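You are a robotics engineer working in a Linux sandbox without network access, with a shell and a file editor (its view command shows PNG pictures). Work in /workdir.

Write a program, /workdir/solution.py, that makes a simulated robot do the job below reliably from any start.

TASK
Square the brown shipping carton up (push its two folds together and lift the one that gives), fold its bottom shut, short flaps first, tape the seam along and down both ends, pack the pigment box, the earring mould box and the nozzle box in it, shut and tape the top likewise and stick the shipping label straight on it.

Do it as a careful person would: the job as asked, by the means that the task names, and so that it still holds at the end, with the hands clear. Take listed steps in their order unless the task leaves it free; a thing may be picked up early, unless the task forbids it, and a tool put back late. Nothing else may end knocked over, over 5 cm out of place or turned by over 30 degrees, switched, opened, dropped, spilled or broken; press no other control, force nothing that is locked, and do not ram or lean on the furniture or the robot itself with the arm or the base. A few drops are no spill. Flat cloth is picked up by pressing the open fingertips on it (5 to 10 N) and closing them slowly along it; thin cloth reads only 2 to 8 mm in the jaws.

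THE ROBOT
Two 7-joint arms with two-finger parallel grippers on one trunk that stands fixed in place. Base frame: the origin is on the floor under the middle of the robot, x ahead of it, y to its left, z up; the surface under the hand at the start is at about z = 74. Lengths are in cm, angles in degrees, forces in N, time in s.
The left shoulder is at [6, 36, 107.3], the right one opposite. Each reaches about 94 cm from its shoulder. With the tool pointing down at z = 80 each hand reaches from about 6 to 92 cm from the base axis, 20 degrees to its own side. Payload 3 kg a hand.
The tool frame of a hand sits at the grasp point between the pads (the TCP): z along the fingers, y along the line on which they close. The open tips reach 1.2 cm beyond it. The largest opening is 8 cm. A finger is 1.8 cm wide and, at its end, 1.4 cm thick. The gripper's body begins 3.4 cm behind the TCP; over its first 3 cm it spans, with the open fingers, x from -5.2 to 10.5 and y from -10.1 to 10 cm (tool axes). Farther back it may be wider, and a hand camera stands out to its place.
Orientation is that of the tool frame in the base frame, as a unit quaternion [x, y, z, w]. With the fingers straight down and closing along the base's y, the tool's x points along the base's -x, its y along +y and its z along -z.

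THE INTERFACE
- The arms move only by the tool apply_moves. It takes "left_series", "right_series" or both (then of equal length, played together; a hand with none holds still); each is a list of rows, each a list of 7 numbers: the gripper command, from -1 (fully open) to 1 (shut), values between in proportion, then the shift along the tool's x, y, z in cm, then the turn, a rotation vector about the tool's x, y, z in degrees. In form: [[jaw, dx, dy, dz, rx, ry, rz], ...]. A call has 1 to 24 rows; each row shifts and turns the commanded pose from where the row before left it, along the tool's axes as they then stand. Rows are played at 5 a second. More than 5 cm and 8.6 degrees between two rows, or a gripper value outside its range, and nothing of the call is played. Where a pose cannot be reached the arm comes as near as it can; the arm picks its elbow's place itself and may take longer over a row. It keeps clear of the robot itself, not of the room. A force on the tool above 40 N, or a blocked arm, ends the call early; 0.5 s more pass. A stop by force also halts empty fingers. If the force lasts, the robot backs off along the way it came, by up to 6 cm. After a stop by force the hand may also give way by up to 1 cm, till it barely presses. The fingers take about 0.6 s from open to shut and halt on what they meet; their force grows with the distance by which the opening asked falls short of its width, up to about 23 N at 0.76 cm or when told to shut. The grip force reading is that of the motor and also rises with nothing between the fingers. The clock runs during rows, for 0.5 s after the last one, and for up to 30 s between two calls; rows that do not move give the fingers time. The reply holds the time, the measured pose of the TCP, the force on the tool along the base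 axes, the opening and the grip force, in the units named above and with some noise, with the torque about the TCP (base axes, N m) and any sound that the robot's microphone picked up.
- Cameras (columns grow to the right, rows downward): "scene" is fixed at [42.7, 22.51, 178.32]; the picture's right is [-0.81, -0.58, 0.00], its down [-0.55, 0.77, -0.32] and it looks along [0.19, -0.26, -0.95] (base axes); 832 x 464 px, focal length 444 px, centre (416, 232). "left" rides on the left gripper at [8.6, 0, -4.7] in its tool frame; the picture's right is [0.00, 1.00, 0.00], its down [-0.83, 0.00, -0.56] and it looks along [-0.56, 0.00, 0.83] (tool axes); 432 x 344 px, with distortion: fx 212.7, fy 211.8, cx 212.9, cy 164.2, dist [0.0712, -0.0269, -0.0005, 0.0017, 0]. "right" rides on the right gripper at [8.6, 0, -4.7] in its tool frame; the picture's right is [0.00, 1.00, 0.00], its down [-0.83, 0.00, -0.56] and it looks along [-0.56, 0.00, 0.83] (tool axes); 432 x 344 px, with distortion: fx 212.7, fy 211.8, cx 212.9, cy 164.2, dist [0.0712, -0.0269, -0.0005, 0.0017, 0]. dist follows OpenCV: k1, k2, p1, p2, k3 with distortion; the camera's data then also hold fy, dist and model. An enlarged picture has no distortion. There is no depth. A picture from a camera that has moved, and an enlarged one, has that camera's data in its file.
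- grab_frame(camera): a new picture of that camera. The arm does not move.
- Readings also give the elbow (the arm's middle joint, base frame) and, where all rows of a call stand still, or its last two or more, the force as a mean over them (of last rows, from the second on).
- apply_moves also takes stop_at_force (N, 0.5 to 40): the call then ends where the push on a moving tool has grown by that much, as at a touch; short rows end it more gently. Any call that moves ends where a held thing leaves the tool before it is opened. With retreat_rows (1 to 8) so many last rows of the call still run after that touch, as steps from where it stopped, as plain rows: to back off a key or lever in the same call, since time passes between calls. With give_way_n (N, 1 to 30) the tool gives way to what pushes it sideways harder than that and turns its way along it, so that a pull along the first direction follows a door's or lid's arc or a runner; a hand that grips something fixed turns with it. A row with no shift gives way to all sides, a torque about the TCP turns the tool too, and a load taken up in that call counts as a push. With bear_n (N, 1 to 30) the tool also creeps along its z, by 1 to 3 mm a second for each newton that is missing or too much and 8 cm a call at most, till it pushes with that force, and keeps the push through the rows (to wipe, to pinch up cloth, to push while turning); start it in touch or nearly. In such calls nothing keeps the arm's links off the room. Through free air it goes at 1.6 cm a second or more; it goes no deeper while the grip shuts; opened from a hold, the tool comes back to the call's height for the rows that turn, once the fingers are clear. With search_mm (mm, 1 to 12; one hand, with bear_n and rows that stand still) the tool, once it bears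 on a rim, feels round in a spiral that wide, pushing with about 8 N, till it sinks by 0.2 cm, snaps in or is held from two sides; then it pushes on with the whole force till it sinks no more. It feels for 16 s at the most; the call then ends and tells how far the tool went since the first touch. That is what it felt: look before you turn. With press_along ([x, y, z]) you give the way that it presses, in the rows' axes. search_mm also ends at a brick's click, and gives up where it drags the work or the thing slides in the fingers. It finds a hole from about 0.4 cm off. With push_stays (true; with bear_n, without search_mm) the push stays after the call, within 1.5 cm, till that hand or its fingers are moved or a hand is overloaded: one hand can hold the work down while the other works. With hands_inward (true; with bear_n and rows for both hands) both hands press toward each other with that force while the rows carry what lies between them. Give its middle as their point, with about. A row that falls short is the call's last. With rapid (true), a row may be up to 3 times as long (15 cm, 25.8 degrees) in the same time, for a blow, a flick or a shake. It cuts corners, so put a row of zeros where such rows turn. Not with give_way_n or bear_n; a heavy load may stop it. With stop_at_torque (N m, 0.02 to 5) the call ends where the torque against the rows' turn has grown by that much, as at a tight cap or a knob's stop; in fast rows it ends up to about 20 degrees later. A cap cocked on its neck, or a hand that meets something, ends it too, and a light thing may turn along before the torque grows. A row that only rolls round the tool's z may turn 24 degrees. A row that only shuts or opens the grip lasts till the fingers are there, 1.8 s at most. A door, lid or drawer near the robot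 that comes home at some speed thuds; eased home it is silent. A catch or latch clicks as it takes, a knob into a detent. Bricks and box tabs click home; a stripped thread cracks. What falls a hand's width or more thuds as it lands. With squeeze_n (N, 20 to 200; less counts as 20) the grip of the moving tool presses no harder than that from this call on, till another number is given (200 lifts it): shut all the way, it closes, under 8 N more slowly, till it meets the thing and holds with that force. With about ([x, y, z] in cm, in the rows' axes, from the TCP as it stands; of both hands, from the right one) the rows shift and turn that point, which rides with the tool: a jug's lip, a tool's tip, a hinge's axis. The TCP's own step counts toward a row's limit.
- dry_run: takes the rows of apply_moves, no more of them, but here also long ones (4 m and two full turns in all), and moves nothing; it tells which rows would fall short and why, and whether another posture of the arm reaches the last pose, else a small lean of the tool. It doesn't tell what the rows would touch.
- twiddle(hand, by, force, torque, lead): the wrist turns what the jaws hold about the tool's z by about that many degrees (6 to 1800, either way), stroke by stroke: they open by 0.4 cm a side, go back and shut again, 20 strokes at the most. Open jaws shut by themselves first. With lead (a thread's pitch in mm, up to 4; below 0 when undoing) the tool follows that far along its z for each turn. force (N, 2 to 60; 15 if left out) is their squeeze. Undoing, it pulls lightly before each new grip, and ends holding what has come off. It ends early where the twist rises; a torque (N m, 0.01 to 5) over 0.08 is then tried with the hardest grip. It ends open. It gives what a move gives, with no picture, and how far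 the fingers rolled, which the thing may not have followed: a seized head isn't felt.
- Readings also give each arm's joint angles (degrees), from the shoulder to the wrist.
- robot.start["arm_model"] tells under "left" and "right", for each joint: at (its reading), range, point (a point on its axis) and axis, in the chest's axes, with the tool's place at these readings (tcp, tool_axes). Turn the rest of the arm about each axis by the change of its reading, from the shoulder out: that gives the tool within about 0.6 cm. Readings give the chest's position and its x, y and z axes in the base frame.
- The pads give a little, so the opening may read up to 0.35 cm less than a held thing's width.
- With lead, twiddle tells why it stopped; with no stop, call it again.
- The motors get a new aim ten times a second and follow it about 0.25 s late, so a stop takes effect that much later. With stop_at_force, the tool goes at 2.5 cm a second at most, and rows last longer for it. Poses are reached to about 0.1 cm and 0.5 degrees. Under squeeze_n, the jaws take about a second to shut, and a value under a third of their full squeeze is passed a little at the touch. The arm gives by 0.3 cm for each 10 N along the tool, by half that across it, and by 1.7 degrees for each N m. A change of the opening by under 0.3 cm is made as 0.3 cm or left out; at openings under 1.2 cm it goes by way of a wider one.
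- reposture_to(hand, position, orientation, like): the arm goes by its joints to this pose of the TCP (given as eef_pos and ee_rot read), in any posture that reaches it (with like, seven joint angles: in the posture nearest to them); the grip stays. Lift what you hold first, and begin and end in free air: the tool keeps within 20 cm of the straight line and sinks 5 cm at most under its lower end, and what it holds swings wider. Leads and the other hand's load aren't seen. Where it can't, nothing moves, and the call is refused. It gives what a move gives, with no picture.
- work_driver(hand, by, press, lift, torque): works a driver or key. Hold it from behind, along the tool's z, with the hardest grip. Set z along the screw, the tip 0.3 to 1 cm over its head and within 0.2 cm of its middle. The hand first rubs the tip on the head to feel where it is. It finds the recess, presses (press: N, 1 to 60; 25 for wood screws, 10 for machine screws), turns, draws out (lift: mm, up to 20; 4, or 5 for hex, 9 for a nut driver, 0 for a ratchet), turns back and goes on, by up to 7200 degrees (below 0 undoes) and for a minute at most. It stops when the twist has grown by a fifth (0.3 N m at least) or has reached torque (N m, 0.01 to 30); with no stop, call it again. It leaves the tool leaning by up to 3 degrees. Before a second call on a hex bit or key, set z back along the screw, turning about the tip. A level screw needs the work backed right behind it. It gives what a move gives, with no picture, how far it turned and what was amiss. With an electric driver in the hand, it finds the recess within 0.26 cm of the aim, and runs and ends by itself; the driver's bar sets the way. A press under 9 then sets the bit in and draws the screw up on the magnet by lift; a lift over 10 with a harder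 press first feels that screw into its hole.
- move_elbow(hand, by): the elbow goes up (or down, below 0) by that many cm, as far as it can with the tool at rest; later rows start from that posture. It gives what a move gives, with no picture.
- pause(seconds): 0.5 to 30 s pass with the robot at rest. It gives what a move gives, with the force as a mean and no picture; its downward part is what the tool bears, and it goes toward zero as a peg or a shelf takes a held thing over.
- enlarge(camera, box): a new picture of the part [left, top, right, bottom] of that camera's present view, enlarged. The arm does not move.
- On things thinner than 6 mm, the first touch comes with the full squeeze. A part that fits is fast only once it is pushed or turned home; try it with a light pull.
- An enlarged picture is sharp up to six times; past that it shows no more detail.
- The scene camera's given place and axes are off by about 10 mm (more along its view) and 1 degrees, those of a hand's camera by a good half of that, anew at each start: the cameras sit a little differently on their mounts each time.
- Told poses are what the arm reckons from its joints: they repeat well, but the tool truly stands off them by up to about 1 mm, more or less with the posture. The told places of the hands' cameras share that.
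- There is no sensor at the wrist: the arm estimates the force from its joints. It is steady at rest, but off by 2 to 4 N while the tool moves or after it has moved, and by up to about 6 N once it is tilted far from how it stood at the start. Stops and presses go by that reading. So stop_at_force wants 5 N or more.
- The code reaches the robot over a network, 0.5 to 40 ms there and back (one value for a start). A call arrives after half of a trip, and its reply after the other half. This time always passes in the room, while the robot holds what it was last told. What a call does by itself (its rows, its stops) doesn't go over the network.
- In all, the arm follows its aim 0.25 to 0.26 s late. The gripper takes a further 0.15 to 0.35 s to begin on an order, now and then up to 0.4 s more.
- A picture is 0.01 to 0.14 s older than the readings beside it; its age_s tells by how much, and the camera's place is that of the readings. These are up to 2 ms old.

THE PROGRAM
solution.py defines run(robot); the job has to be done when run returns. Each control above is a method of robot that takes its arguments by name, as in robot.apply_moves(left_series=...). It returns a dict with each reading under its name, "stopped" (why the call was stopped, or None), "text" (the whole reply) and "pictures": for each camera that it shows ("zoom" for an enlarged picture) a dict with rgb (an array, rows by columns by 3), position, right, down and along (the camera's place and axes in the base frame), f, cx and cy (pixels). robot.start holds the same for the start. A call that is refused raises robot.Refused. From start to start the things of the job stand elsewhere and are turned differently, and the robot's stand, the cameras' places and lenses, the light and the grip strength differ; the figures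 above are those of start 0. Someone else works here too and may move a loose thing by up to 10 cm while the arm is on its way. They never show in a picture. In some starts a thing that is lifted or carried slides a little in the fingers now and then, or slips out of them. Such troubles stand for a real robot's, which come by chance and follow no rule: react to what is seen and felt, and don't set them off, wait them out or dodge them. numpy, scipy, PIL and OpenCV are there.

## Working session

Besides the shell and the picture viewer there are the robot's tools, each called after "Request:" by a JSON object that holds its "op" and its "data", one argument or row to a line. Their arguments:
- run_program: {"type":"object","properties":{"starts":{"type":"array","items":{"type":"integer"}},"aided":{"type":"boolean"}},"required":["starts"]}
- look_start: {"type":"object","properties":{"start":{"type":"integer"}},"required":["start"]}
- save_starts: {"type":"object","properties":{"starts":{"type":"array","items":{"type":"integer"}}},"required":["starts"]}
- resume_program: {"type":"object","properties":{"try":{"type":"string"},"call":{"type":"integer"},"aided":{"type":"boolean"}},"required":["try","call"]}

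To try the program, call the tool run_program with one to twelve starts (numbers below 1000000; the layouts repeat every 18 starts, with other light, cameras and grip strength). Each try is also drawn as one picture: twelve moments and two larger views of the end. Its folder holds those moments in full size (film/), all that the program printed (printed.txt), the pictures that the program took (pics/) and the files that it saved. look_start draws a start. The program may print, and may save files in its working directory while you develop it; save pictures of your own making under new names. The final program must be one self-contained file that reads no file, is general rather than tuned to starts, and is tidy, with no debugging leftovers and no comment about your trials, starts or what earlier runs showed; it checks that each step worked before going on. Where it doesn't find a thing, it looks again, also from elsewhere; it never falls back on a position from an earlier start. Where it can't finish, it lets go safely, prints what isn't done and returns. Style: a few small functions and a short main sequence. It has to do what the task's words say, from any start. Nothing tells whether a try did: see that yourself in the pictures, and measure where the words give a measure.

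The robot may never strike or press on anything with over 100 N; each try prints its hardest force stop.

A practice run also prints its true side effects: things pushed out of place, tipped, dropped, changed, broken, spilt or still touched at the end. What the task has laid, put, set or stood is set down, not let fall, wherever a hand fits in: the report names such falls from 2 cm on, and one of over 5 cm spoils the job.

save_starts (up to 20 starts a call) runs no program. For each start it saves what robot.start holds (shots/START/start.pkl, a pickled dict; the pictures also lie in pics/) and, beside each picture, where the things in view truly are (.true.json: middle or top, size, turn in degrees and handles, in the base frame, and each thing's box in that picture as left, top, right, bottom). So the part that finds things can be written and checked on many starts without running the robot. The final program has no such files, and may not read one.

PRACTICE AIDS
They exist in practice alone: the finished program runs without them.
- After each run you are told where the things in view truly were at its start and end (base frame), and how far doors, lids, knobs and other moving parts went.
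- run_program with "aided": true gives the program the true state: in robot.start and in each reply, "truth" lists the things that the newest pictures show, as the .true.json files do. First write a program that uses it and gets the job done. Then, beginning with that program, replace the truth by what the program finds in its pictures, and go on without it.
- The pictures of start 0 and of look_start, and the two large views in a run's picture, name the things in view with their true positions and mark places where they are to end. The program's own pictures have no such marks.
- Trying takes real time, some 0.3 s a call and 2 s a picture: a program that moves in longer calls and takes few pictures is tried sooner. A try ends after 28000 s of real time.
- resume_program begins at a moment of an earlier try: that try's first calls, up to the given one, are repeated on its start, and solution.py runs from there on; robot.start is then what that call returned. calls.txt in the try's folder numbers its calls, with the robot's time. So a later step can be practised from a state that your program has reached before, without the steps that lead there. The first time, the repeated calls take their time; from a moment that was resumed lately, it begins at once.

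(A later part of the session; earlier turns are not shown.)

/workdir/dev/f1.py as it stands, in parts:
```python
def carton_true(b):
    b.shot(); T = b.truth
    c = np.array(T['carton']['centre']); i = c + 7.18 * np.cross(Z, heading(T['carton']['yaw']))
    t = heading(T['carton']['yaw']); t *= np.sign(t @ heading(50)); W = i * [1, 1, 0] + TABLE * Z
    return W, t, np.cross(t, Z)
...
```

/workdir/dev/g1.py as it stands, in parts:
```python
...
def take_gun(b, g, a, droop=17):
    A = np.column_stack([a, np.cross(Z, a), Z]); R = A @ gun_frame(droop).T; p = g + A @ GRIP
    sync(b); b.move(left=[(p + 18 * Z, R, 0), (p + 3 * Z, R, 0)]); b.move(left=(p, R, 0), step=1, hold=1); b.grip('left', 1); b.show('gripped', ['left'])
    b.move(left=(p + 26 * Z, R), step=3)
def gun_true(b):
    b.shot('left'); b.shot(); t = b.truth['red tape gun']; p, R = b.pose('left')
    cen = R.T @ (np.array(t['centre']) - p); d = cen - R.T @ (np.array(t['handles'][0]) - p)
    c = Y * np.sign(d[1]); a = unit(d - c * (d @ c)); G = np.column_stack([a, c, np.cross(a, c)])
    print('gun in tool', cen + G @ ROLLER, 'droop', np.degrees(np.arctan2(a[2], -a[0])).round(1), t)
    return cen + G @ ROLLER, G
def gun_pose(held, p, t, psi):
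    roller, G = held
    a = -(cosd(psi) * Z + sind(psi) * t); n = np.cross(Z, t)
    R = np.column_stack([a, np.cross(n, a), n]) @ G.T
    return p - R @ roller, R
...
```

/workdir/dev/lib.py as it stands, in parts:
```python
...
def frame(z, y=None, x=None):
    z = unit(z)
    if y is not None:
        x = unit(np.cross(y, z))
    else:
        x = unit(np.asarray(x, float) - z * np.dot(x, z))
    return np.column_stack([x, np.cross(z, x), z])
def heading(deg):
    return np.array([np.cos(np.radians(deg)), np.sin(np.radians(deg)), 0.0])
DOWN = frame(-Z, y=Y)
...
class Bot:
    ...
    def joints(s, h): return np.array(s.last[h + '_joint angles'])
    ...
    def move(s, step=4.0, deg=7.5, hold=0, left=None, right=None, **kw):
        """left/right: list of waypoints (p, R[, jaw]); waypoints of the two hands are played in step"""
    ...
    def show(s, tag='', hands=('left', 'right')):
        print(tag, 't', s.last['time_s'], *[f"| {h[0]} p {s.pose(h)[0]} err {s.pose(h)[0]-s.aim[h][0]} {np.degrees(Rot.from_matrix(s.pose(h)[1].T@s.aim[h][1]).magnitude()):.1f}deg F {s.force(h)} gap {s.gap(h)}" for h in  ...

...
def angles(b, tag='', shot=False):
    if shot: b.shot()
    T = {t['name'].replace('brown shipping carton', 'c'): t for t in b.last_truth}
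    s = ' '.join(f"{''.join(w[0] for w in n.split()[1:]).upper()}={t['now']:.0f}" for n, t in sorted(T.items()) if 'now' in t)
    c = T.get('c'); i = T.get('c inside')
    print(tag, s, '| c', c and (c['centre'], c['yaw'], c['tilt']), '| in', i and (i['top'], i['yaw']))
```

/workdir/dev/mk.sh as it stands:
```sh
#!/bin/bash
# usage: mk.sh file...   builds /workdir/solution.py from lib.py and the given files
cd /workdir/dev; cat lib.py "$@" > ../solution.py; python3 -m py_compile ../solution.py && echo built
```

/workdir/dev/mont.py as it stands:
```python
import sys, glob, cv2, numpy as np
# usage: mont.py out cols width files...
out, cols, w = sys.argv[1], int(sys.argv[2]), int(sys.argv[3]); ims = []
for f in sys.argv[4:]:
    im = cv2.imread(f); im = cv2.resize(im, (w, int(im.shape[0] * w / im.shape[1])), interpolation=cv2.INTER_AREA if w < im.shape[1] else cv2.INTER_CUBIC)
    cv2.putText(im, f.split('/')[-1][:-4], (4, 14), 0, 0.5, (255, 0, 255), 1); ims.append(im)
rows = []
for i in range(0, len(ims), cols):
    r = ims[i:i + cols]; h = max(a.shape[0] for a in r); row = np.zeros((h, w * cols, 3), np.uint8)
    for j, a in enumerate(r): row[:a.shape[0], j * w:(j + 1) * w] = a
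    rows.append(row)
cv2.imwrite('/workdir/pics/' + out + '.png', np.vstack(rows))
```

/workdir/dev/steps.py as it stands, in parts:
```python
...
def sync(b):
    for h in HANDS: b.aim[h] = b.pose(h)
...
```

```bash
cd /workdir; d=$(ls -d runs/* | tail -1); echo $d; cat $d/printed.txt | cut -c1-330 | head -8; tail -1 $d/calls.txt; ls $d/pics | tail -4
```

```text
runs/041_start0
  >> taken
['pigment box', 'nozzle box', 'shipping label', 'red tape gun', 'label feeder']
['pigment box', 'nozzle box', 'shipping label', 'red tape gun', 'label feeder']
gripped t 197.9 | l p [60.31 19.11 76.82] err [-0.07  0.09 -0.08] 0.3deg F [-1.5  0.5 -0.9] gap 2.2
gun in tool [-17.4   -3.37   5.88] droop 18.7 {'name': 'red tape gun', 'centre': [64.2, 21.6, 102.7], 'size': [30.7, 12.5, 5.8], 'yaw': 12.0, 'tilt': 2, 'foot_top_z': [99.4, 106.1], 'handles': [[55.4, 17.9, 103.0]]}
3 t 206.1 | r p [66.13 -8.54 95.93] err [ 0.04  0.   -0.02] 0.2deg F [-0.6  0.6  0.3] gap 6.82
 BBF=50 BTF=1 BW=91 FBF=49 FTF=0 LBF=87 LW=89 RBF=87 RW=89 | c ([59.4, -2.9, 86.1], -165.0, 90) | in None
2 t 207.4 | r p [66.16 -8.5  95.19] err [0.07 0.04 0.24] 0.4deg F [0.1 1.  3.7] gap 6.84
115 216.4 s grab_frame
147_scene.json
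147_scene.png
148_scene.json
148_scene.png
```

View /workdir/runs/041_start0/film.png

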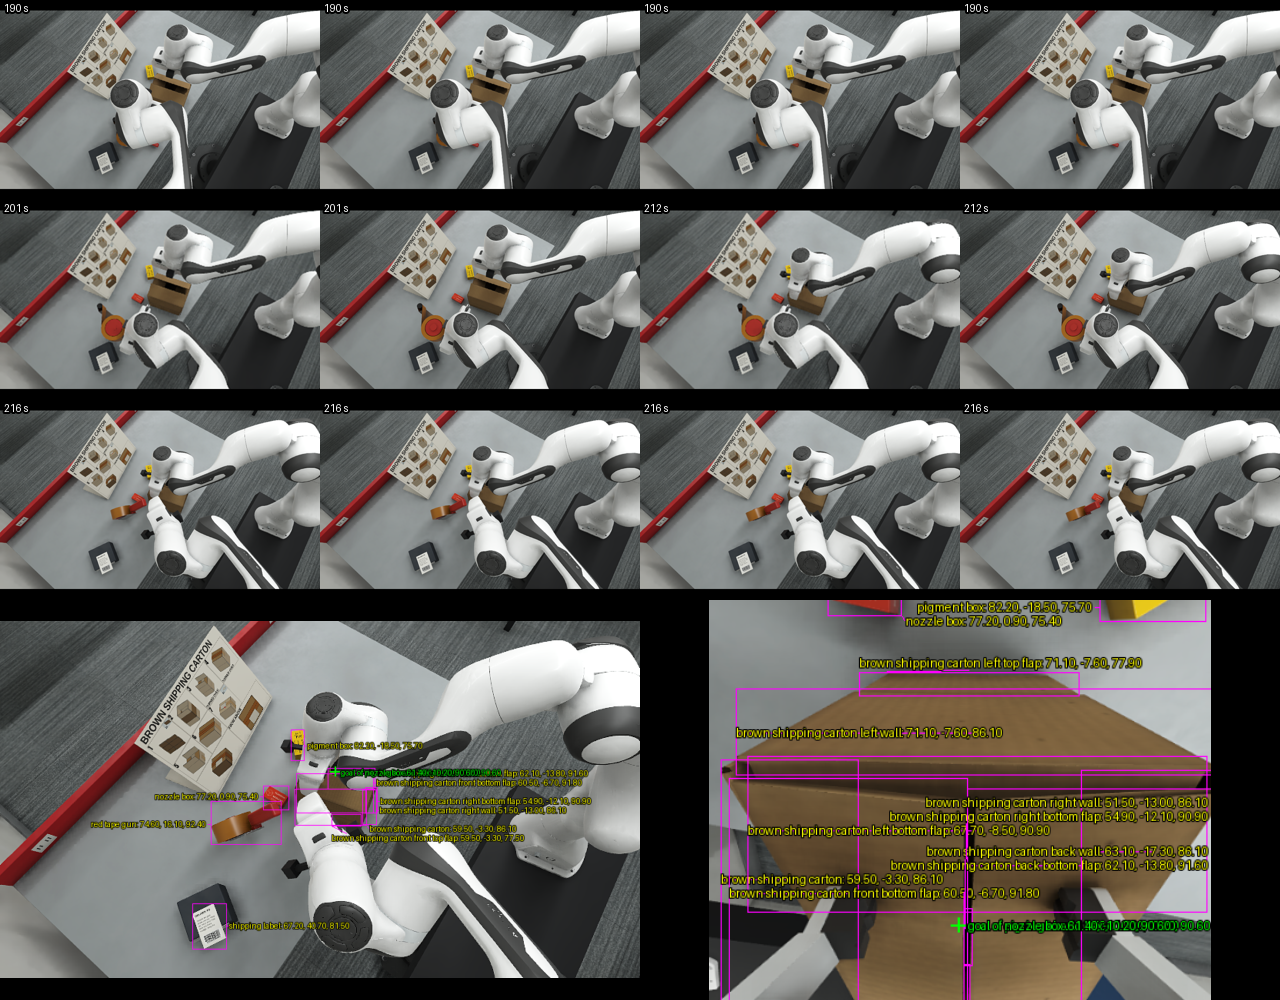

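```bash
cd /workdir; cat > dev/e12.py <<'EOF'
def run(robot):
    b = Bot(robot); T = b.truth
    W, t, s = carton_true(b); top = W + 17.55 * Z
    b.move(left=([55, 25, 105], DOWN))
    take_gun(b, np.array([64.1, 21.7, 76.9]), heading(12)); held = gun_true(b)
    b.move(left=gun_pose(held, top - 14 * t - 28 * s, t, 0), deg=6); held = gun_true(b)
    R = frame(-Z, x=t); sync(b)
    b.move(right=[(top + 5 * t + 14 * Z, R, -.7), (top + 5 * t + 7 * Z, R, -.7)])
    for h in (1, -.5, -1):
        b.move(right=(top + 5 * t + (h + 1.2) * Z, R, -.7), step=.7, hold=2); b.show(h, ['right']); angles(b)
    W, t, s = carton_true(b); top = W + 17.55 * Z
    b.move(left=[gun_pose(held, top - 14 * t - 28 * s - 6 * Z, t, 0), gun_pose(held, top - 14 * t - 6 * Z, t, 0)], step=3, hold=2); b.show('before', ['left']); held = gun_true(b); print(b.joints('left'), b.last['right_elbow'])
EOF
cd dev; ./mk.sh steps.py f1.py g1.py e12.py
```

```text
built
```

Request:
{"op": "resume_program", "data": {
  "try": "038_start0",
  "call": 93,
  "aided": true
}}

```text
start 0: the program ran to its end; ended at 220 s after 20 calls; force stops 0; side effects: po carton back bottom is still touched; po carton front bottom is still touched; po gun is still touched; picture: runs/042_start0/film.png
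truly, at the start (base frame, cm): brown shipping carton middle [59.3, -1.7, 74.2], turned -77.0 degrees; pigment box middle [82.2, -18.5, 75.7], turned 136.0 degrees; brown shipping carton inside top [55.0, -2.7, 81.3], turned -77.0 degrees; earring mould box middle [79.6, -34.5, 75.5], turned -104.0 degrees; nozzle box middle [77.2, 0.9, 75.4], turned -175.0 degrees; shipping label middle [67.2, 40.7, 81.5], turned -118.0 degrees; brown shipping carton back bottom flap middle [54.0, -17.3, 75.1], turned to 0.0 degrees (shut 90.0, open 0.0); brown shipping carton back wall middle [62.4, -15.4, 75.1], turned to 178.0 degrees (shut 90.0, open 0.0); brown shipping carton back top flap middle [70.8, -13.5, 75.1], turned to 0.0 degrees (shut 90.0, open 0.0); red tape gun middle [63.8, 21.2, 76.9], turned 4.0 degrees; brown shipping carton front bottom flap middle [50.9, -3.6, 74.2], turned to 0.0 degrees (shut 90.0, open 0.0); brown shipping carton left bottom flap middle [50.6, -0.6, 74.8], turned to 0.0 degrees (shut 90.0, open 0.0); brown shipping carton left wall middle [58.7, 1.2, 74.8], turned to 2.0 degrees (shut 90.0, open 0.0); brown shipping carton left top flap middle [66.7, 3.0, 74.8], turned to 0.0 degrees (shut 90.0, open 0.0); brown shipping carton front top flap middle [67.8, 0.2, 74.2], turned to 0.0 degrees (shut 90.0, open 0.0); label feeder middle [70.3, 39.0, 77.7], turned -118.0 degrees
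truly, at the end (base frame, cm): brown shipping carton middle [59.4, -2.9, 86.1], turned -165.0 degrees; pigment box middle [82.2, -18.5, 75.7], turned 136.0 degrees; brown shipping carton inside top [61.3, -9.8, 90.6], turned -165.0 degrees; nozzle box middle [77.2, 0.9, 75.4], turned -175.0 degrees; shipping label middle [67.2, 40.7, 81.5], turned -118.0 degrees; brown shipping carton left bottom flap middle [67.6, -8.1, 90.8], turned to 90.0 degrees (shut 90.0, open 0.0); brown shipping carton front bottom flap middle [60.3, -6.3, 91.2], turned to 90.3 degrees (shut 90.0, open 0.0); brown shipping carton back bottom flap middle [62.0, -13.3, 91.2], turned to 90.3 degrees (shut 90.0, open 0.0); red tape gun middle [35.7, 12.3, 105.7], turned -119.0 degrees; brown shipping carton left wall middle [71.0, -7.2, 86.1], turned to 89.2 degrees (shut 90.0, open 0.0); brown shipping carton back wall middle [63.0, -16.8, 86.1], turned to 90.8 degrees (shut 90.0, open 0.0); brown shipping carton right bottom flap middle [54.8, -11.6, 90.8], turned to 90.0 degrees (shut 90.0, open 0.0); brown shipping carton left top flap middle [71.0, -7.2, 77.9], turned to -0.0 degrees (shut 90.0, open 0.0); brown shipping carton right wall middle [51.3, -12.5, 86.1], turned to 89.2 degrees (shut 90.0, open 0.0); brown shipping carton front top flap middle [59.4, -2.9, 77.5], turned to 1.0 degrees (shut 90.0, open 0.0); leaflet middle [106.7, -6.0, 87.3], turned -77.0 degrees
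truly, parts that move: brown shipping carton back bottom flap turns from 90 (shut) to 0 (open) degrees: 0 at the start, 0 to 90.3 on the way, 90.3 at the end; brown shipping carton back wall turns from 90 (shut) to 0 (open) degrees: 178 at the start, 90.8 to 178 on the way, 90.8 at the end; brown shipping carton back top flap turns from 90 (shut) to 0 (open) degrees: 0 at the start, 0 to 1.4 on the way, 0.8 at the end; brown shipping carton front bottom flap turns from 90 (shut) to 0 (open) degrees: 0 at the start, 0 to 90.3 on the way, 90.3 at the end; brown shipping carton left bottom flap turns from 90 (shut) to 0 (open) degrees: 0 at the start, 0 to 90 on the way, 90 at the end; brown shipping carton left wall turns from 90 (shut) to 0 (open) degrees: 2 at the start, 2 to 89.2 on the way, 89.2 at the end; brown shipping carton left top flap turns from 90 (shut) to 0 (open) degrees: 0 at the start, 0 to 0 on the way, -0 at the end; brown shipping carton front top flap turns from 90 (shut) to 0 (open) degrees: 0 at the start, 0 to 1 on the way, 1 at the end
  >> taken
gripped t 197.9 | l p [60.28 19.19 76.83] err [-0.1   0.17 -0.07] 0.4deg F [-0.2  0.   0.2] gap 2.2
gun in tool [-17.43  -3.35   5.65] droop 18.0 {'name': 'red tape gun', 'centre': [64.0, 21.6, 102.7], 'size': [30.7, 12.5, 5.8], 'yaw': 12.0, 'tilt': 2, 'foot_top_z': [99.2, 106.2], 'handles': [[55.2, 18.0, 103.0]]}
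gun in tool [-17.33  -3.49   5.79] droop 18.4 {'name': 'red tape gun', 'centre': [35.7, 12.3, 105.7], 'size': [30.7, 12.5, 5.8], 'yaw': -139.0, 'tilt': 90, 'foot_top_z': [90.2, 121.1], 'handles': [[37.5, 12.8, 115.0]]}
1 t 216.4 | r p [66.1  -8.44 94.09] err [0.01 0.1  0.34] 0.4deg F [0.9 2.1 7.9] gap 6.8
 BBF=70 BTF=1 BW=91 FBF=68 FTF=1 LBF=88 LW=89 RBF=88 RW=89 | c ([59.4, -2.9, 86.1], -165.0, 90) | in None
-0.5 t 217.9 | r p [66.14 -8.4  92.82] err [0.05 0.14 0.57] 0.5deg F [ 0.4  0.3 12.2] gap 6.7
 BBF=87 BTF=1 BW=91 FBF=86 FTF=1 LBF=90 LW=89 RBF=90 RW=89 | c ([59.4, -2.9, 86.1], -165.0, 90) | in None
-1 t 219.0 | r p [66.13 -8.38 92.62] err [0.04 0.16 0.87] 0.5deg F [-2.  -0.9 16.9] gap 6.68
 BBF=90 BTF=1 BW=91 FBF=90 FTF=1 LBF=90 LW=89 RBF=90 RW=89 | c ([59.4, -2.9, 86.1], -165.0, 90) | in None
  >> left hand out of reach, approached as far as the arm can: row 1 (row 1: the arm would meet the robot's body; short by 3.0 cm and 0.0 degrees)
before t 219.8 | l p [ 37.22  12.74 109.81] err [-7.13 27.06  5.99] 0.3deg F [ 2.3  1.8 -4.6] gap 2.2
gun in tool [-17.3   -3.49   5.88] droop 18.7 {'name': 'red tape gun', 'centre': [35.7, 12.3, 105.7], 'size': [30.7, 12.5, 5.8], 'yaw': -119.0, 'tilt': 90, 'foot_top_z': [90.3, 121.1], 'handles': [[37.4, 12.8, 115.0]]}
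[  80.9  -72.5  -80.2  173.2  -49.     2.5 -209.2] [27.6, -29.7, 130.9]
```

```bash
cd /workdir; d=$(ls -d runs/* | tail -1); echo $d; tail -1 $d/calls.txt; python dev/mont.py m 2 640 $(ls $d/pics/*left.png | tail -1) $(ls $d/pics/*scene.png | tail -1)
```

```text
runs/042_start0
113 219.8 s grab_frame
```

View /workdir/pics/m.png

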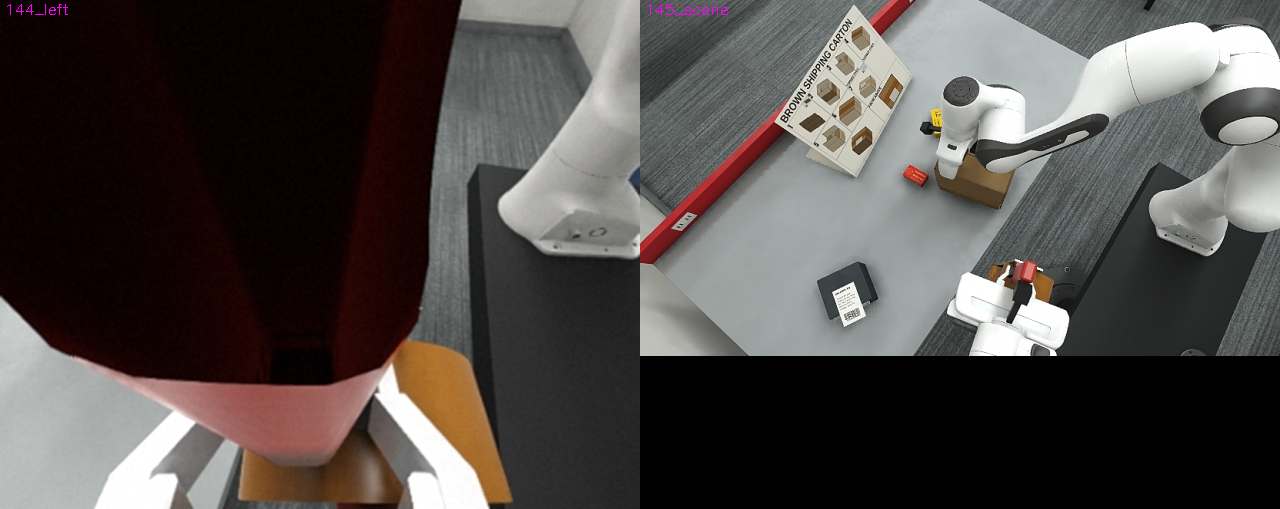

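```bash
cd /workdir; ls dev runs | head -120
```

```text
dev:
e1.py
e10.py
e11.py
e12.py
e13.py
e2.py
e3.py
e4.py
e5.py
e6.py
e7.py
e8.py
e9.py
f1.py
fake.py
g1.py
gunlib.py
ikstudy.py
kin.py
layouts.py
lays.py
lib.py
mk.sh
mont.py
st2.py
steps.py
vt.py

runs:
002_start0
003_start0
004_start0
005_start0
006_start0
007_start0
008_start0
009_start0
010_start0
011_start0
012_start0
013_start0
014_start0
015_start0
015_start4
016_start0
017_start0
018_start0
019_start0
020_start0
021_start0
022_start0
023_start0
024_start0
025_start0
026_start0
027_start0
028_start0
029_start0
030_start0
031_start0
032_start0
033_start0
034_start0
035_start0
036_start0
037_start0
038_start0
039_start0
040_start0
041_start0
042_start0
```

```bash
cd /workdir/dev; cat lib.py; cat steps.py
```

```text
import numpy as np, cv2
from scipy.spatial.transform import Rotation as Rot
np.set_printoptions(precision=2, suppress=True, linewidth=160)
TABLE = 74.0
X, Y, Z = np.eye(3)
def unit(v):
    v = np.asarray(v, float); return v / np.linalg.norm(v)
def turn(axis, deg):
    return Rot.from_rotvec(unit(axis) * np.radians(deg)).as_matrix()
def frame(z, y=None, x=None):
    z = unit(z)
    if y is not None:
        x = unit(np.cross(y, z))
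    else:
        x = unit(np.asarray(x, float) - z * np.dot(x, z))
    return np.column_stack([x, np.cross(z, x), z])
def heading(deg):
    return np.array([np.cos(np.radians(deg)), np.sin(np.radians(deg)), 0.0])
DOWN = frame(-Z, y=Y)
CAM_AT = np.array([8.6, 0, -4.7]); CAM_AXES = np.column_stack([[0, 1, 0], [-.8282, 0, -.5605], [-.5605, 0, .8282]])

TWIST_FROM = dict(left=-95, right=72)
def attitude(h, R):
    """an orientation as the tool's lean from straight down (rotation vector) and its twist, within what the wrist allows"""
    axis = np.cross(-Z, R[:, 2]); lean = axis / max(np.linalg.norm(axis), 1e-9) * np.degrees(np.arccos(np.clip(-R[2, 2], -1, 1)))
    x = Rot.from_rotvec(-lean, degrees=True).apply(R[:, 0])
    return np.array([*lean[:2], (np.degrees(np.arctan2(x[1], x[0])) - TWIST_FROM[h]) % 360 + TWIST_FROM[h]])
def orient(a): return Rot.from_rotvec([a[0], a[1], 0], degrees=True).as_matrix() @ frame(-Z, x=heading(a[2]))
def sweep(a0, a1):
    Rs = Rot.from_matrix([orient(a) for a in np.linspace(a0, a1, 9)]); return 8 * np.degrees((Rs[:-1].inv() * Rs[1:]).magnitude().max())
class Bot:
    def __init__(s, robot):
        s.r = robot; s.last = robot.start; s.aim = {}; s.jaw = {}; s.truth = {}
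        s.note(robot.start)
        for h in ('left', 'right'):
            s.aim[h] = s.pose(h)
            s.jaw[h] = -1.0 if s.last[h + '_finger_gap'] > 7.5 else 1.0
    def note(s, r):
        if 'left_eef_pos' in r:
            s.last = r
            extra = [l for l in r['text'].split('\n') if not l.startswith(('time_s', 'left_', 'right_', 'chest', 'left joints allow', 'right joints allow', 'stops so far'))]
            if extra: print('  >>', ' / '.join(extra)[:300])
        if r.get('truth'): s.last_truth = r['truth']
        for t in r.get('truth') or []: s.truth[t['name'].replace('brown shipping ', '')] = t
        return r
    def pose(s, h):
        return np.array(s.last[h + '_eef_pos'], float), Rot.from_quat(s.last[h + '_ee_rot']).as_matrix()
    def force(s, h): return np.array(s.last[h + '_ft_force'])
    def gap(s, h): return s.last[h + '_finger_gap']
    def joints(s, h): return np.array(s.last[h + '_joint angles'])
    def goto(s, h, p, R, like=None):
        kw = {} if like is None else dict(like=[float(a) for a in like])
        r = s.note(s.r.reposture_to(hand=h, position=[float(a) for a in p], orientation=[float(a) for a in Rot.from_matrix(R).as_quat()], **kw))
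        s.aim[h] = s.pose(h); return r
    def play(s, poses, hold=0, **kw):
        """poses: hand -> list of (p, R, jaw), one per row"""
        n = max(len(v) for v in poses.values())
        poses = {h: list(v) + [v[-1]] * (n - len(v) + hold) for h, v in poses.items()}
        n += hold
        for i in range(0, n, 24):
            args = {}
            for h, seq in poses.items():
                p, R = s.base(h); rows = []
                for q, Q, jaw in seq[i:i + 24]:
                    rows.append([float(jaw), *map(float, R.T @ (q - p)), *map(float, Rot.from_matrix(R.T @ Q).as_rotvec(degrees=True))])
                    p, R = q, Q
                args[h + '_series'] = rows; s.aim[h] = (p, R); s.jaw[h] = jaw
            r = s.note(s.r.apply_moves(**args, **kw))
            if r['stopped']:
                for h in poses: s.aim[h] = s.pose(h)
                return r
        return r
    def base(s, h): return s.aim[h]
    def tag(s, t):
        if getattr(s.r, 'fake', 0): s.r.tag = t
        else: print('==', t, s.last['time_s'])
    def move(s, step=4.0, deg=7.5, hold=0, left=None, right=None, **kw):
        """left/right: list of waypoints (p, R[, jaw]); waypoints of the two hands are played in step"""
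        ways = {h: (w if isinstance(w, list) else [w]) for h, w in (('left', left), ('right', right)) if w is not None}
        cur = {h: (*s.base(h), s.jaw[h]) for h in ways}; out = {h: [] for h in ways}
        for k in range(max(len(w) for w in ways.values())):
            tgt = {}
            for h, w in ways.items():
                t = w[min(k, len(w) - 1)]
                tgt[h] = (cur[h][0] if t[0] is None else np.asarray(t[0], float), cur[h][1] if t[1] is None else t[1], t[2] if len(t) > 2 else cur[h][2])
            ends = {h: (attitude(h, cur[h][1]), attitude(h, tgt[h][1])) for h in ways}
            n = max(1, *(int(np.ceil(max(np.linalg.norm(tgt[h][0] - cur[h][0]) / step, sweep(*ends[h]) / deg) - 1e-6)) for h in ways))
            for h, (a0, a1) in ends.items():
                for i in range(1, n + 1):
                    out[h].append((cur[h][0] + (tgt[h][0] - cur[h][0]) * i / n, orient(a0 + (a1 - a0) * i / n), tgt[h][2]))
            cur = tgt
        return s.play(out, hold=hold, **kw)
    def grip(s, h, jaw, rows=4, **kw):
        return s.play({h: [(*s.base(h), jaw)] * rows}, **kw)
    def shot(s, cam='scene'):
        return s.note(s.r.grab_frame(camera=cam))['pictures'][cam]
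    def zoom(s, cam, box):
        return s.note(s.r.enlarge(camera=cam, box=[int(round(b)) for b in box]))['pictures']['zoom']
    def show(s, tag='', hands=('left', 'right')):
        print(tag, 't', s.last['time_s'], *[f"| {h[0]} p {s.pose(h)[0]} err {s.pose(h)[0]-s.aim[h][0]} {np.degrees(Rot.from_matrix(s.pose(h)[1].T@s.aim[h][1]).magnitude()):.1f}deg F {s.force(h)} gap {s.gap(h)}" for h in hands])

def project(pic, P):
    d = np.asarray(P, float) - pic['position']
    x, y = d @ pic['right'] / (d @ pic['along']), d @ pic['down'] / (d @ pic['along'])
    if 'dist' in pic:
        k1, k2, p1, p2, k3 = pic['dist']; r2 = x * x + y * y; g = 1 + k1 * r2 + k2 * r2 ** 2 + k3 * r2 ** 3
        x, y = x * g + 2 * p1 * x * y + p2 * (r2 + 2 * x * x), y * g + p1 * (r2 + 2 * y * y) + 2 * p2 * x * y
    return np.stack([x * pic['f'] + pic['cx'], y * pic.get('fy', pic['f']) + pic['cy']], -1)
def view_pose(target, along, dist, right):
    along = unit(along); right = unit(np.asarray(right, float) - along * np.dot(right, along))
    R = np.column_stack([right, np.cross(along, right), along]) @ CAM_AXES.T
    R = Rot.from_matrix(R).as_matrix()
    return np.asarray(target, float) - along * dist - R @ CAM_AT, R
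def jaw_for(gap): return float(np.clip(1 - gap / 4.0, -1, 1))
def angles(b, tag='', shot=False):
    if shot: b.shot()
    T = {t['name'].replace('brown shipping carton', 'c'): t for t in b.last_truth}
    s = ' '.join(f"{''.join(w[0] for w in n.split()[1:]).upper()}={t['now']:.0f}" for n, t in sorted(T.items()) if 'now' in t)
    c = T.get('c'); i = T.get('c inside')
    print(tag, s, '| c', c and (c['centre'], c['yaw'], c['tilt']), '| in', i and (i['top'], i['yaw']))
HANDS = ('left', 'right')
LONG, SHORT, HIGH, FLAP, CARD = 20.0, 14.0, 10.1, 7.0, 0.36
def sync(b):
    for h in HANDS: b.aim[h] = b.pose(h)
def sind(a): return np.sin(np.radians(a))
def cosd(a): return np.cos(np.radians(a))
def square_up(b, c, u, shift=12.0, over=135):
    v = np.cross(Z, u); FORK = 3.0
    def left(du, z=.38, tilt=6):
        R = turn(v, -tilt) @ frame(-Z, x=-u)
        return c + (du - 10) * u + z * Z - R @ [-.9, 0, 1.2], R, jaw_for(5.5)
    def right(f, push=0, s=0, dz=0):
        R = turn(v, np.interp(f, [60, 78], [15, 0])) @ frame(-Z, x=-v)
        tip = c + (10 + s - push + 14 * cosd(f)) * u + (CARD + dz + 14 * sind(f)) * Z
        return tip - R @ [0, -FORK / 2, 1.2], R, jaw_for(FORK)
    def log(tag):
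        T = b.truth
        if 'carton left wall' not in T or getattr(b.r, 'fake', 0): return
        print(tag, 'FR %.1f %.1f FL %.1f %.1f' % (b.force('right')@u, b.force('right')[2], b.force('left')@u, b.force('left')[2]), 'LW', T['carton left wall']['now'], 'tilt', T['carton']['tilt'], 'u %.1f v %.1f' % ((T['carton']['centre'] - c) @ u, (T['carton']['centre'] - c) @ v), T['carton']['yaw'], 'gap', b.gap('right'), 'err', *[np.round(np.linalg.norm(b.pose(h)[0]-b.aim[h][0]),2) for h in HANDS])
    b.tag('square')
    b.move(left=[left(-1.2, 12), left(-1.2, 2)], right=[right(2, -1, dz=12), right(2, -1, dz=1.5)])
    b.move(left=[left(-1, .6), left(-.3, .6), left(-.2), left(.65)], right=[right(2, -1), right(2, -.3), right(2, -.2), right(2, .75)], step=.6, hold=1); log('push'); b.shot()
    b.move(left=[left(.65), left(.6)], right=[right(8, .75), right(15, .65)], step=.4, hold=2); log('15')
    def both(f):
        s = shift * np.clip((f - 25) / 30, 0, 1); k = np.interp(f, [15, 30, 50], [.55, .3, .25])
        t = np.interp(f, [15, 25, 52, 62], [6, 3, 3, 13]); z = np.interp(f, [15, 25], [.19, .35]) + 1.8 * sind(t)
        face = lambda h: ((h - CARD) * cosd(f) - CARD) / sind(f)
        tip = k + np.interp(f, [45, 55], [0, 1]) * face(z)
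        block = face(z + 5.9 * cosd(t) + 4.3 * sind(t)) + 5.9 * sind(t) - 4.3 * cosd(t) + .1
        return left(s + min(tip, block), z, t), right(f, k, s, np.interp(f, [15, 40, 70, 85], [0, .1, .1, -.1]))
    for fs in ([20, 25, 30], [35, 40, 45], [50, 55], [60, 65, 70], [75, 80], [85, 90], [95, 100]):
        L, R = zip(*map(both, fs)); b.move(left=list(L), right=list(R), step=1.2, hold=2); log(fs[-1])
    b.shot()
    b.move(left=[left(shift - 6, 5, 13), left(shift - 9, 16, 13)], step=3, hold=1); log('left off')
    for fs in ([105, 110, 115, 120], np.linspace(125, over, 5)):
        b.move(right=[right(f, .25, shift, np.interp(f, [100, 130], [-.1, .25])) for f in fs], step=1.2, hold=2); log(fs[-1])
    b.move(right=right(over, .25, shift, 0)); b.note(b.r.pause(seconds=5))
    b.move(right=[right(f, .25, shift, np.interp(f, [90, 115, 130], [1, .4, .3])) for f in np.linspace(over, 90, 9)], step=1.5, hold=1); log('back')
    b.move(right=right(90, 0, shift, 6), step=1.5, hold=2); log('off')

def clamp_poses(mid, n, half, d, lean=14, gap=5.5):
    """both hands' fingertips on the two walls at mid -+ half n; the hands point d degrees below the level direction Z x n"""
    out = {}
    for h, sg in (('left', 1), ('right', -1)):
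        R = frame(cosd(lean) * sg * n + sind(lean) * (cosd(d) * np.cross(Z, n) - sind(d) * Z), x=-sg * n)
        out[h] = (mid - sg * half * n - R @ [-.9, 0, 1.2], R, jaw_for(gap))
    return out
def both_hands(ways): return {h: [w[h] for w in ways] for h in HANDS}
def tip_over(b, m0, n0, m1, n1, half, d0, d1, air):
    b.tag('clamp')
    b.move(**both_hands([clamp_poses(m0 + 14 * Z, n0, half + 5, 80, 50), clamp_poses(m0 + 4 * Z, n0, half + 2, d0), clamp_poses(m0, n0, half + 2, d0)]))
    k = half - .45
    b.move(**both_hands([clamp_poses(m0, n0, k, d0)]), step=.6, hold=2); b.show('clamped'); angles(b, shot=True)
    b.tag('flip')
    a0, a1 = (np.degrees(np.arctan2(n[1], n[0])) for n in (n0, n1))
    up0, up1 = m0 * [1, 1, 0] + air * Z, m1 * [1, 1, 0] + air * Z
    ways = [clamp_poses(up0, n0, k, d0)] + [clamp_poses(up0 + (up1 - up0) * f, heading(a0 + (a1 - a0) * f), k, d0 + (d1 - d0) * f) for f in np.linspace(0, 1, 19)[1:]]
    b.move(**both_hands(ways), step=2, hold=2); b.show('flipped'); angles(b, shot=True)
    b.move(**both_hands([clamp_poses(m1, n1, k, d1)]), step=1.2, hold=2); b.show('down'); angles(b)
    b.move(**both_hands([clamp_poses(m1, n1, half + .5, d1)]), step=.4)
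    b.move(**both_hands([clamp_poses(m1, n1, half + 3, d1), clamp_poses(m1 + 18 * Z, n1, half + 10, 90, 70)])); angles(b, shot=True)
def swing(b, W0, s0, W1, s1, high):
    """pinch the upright long flap on the side s0 and bring the carton round"""
    b.tag('swing')
    a0, a1 = (np.degrees(np.arctan2(n[1], n[0])) for n in (s0, s1))
    def at(f, dz=0, jaw=1):
        s = heading(a0 + (a1 - a0) * f); return W0 + (W1 - W0) * f + (SHORT + CARD) / 2 * s + (high - 1.6 + dz) * Z, frame(-Z, y=-s), jaw
    b.move(right=[at(0, 7, 0), at(0, 0, 0)]); b.grip('right', 1); b.show('pinched', ['right']); angles(b)
    b.move(right=[at(f, .3) for f in np.linspace(0, 1, 12)] + [at(1)], step=1.5, hold=2); angles(b)
    b.grip('right', 0); b.move(right=at(1, 6, 0)); angles(b, shot=True)
def fold(b, hinge, inward, R, to, gap):
    """press on the free edge of an upright flap with the inner finger and take it over; past level the outer finger goes on"""
    side = np.sign(R[:, 1] @ inward); j = jaw_for(gap); r = gap + 1.4
    def at(a, dz=0):
        if a <= 90: tip = hinge + (FLAP * sind(a) - CARD * cosd(a) - .4 * sind(a)) * inward + (FLAP * cosd(a) + CARD * sind(a) + dz) * Z
        else: r0 = FLAP - .4 - r - .7; tip = hinge + (r0 * sind(a) - CARD * cosd(a) + r + .7) * inward + (r0 * cosd(a) + CARD * sind(a) + dz) * Z
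        return tip - R @ [0, side * r / 2, 1.2], R, j
    b.move(right=[at(0, 5), at(0, .8)]); b.move(right=at(0, -.2), step=.4, hold=2); b.show('edge', ['right']); angles(b)
    for As in (range(10, 31, 10), range(40, 91, 10), range(100, to + 1, 5)):
        if len(As): b.move(right=[at(a, np.interp(a, [10, 60], [-.2, 0])) for a in As], step=1.3, hold=2); b.show(As[-1], ['right']); angles(b)
    b.move(right=[at(a, 1) for a in range(to, 39, -10)] + [at(40, 6)], step=2); angles(b, shot=True)
```

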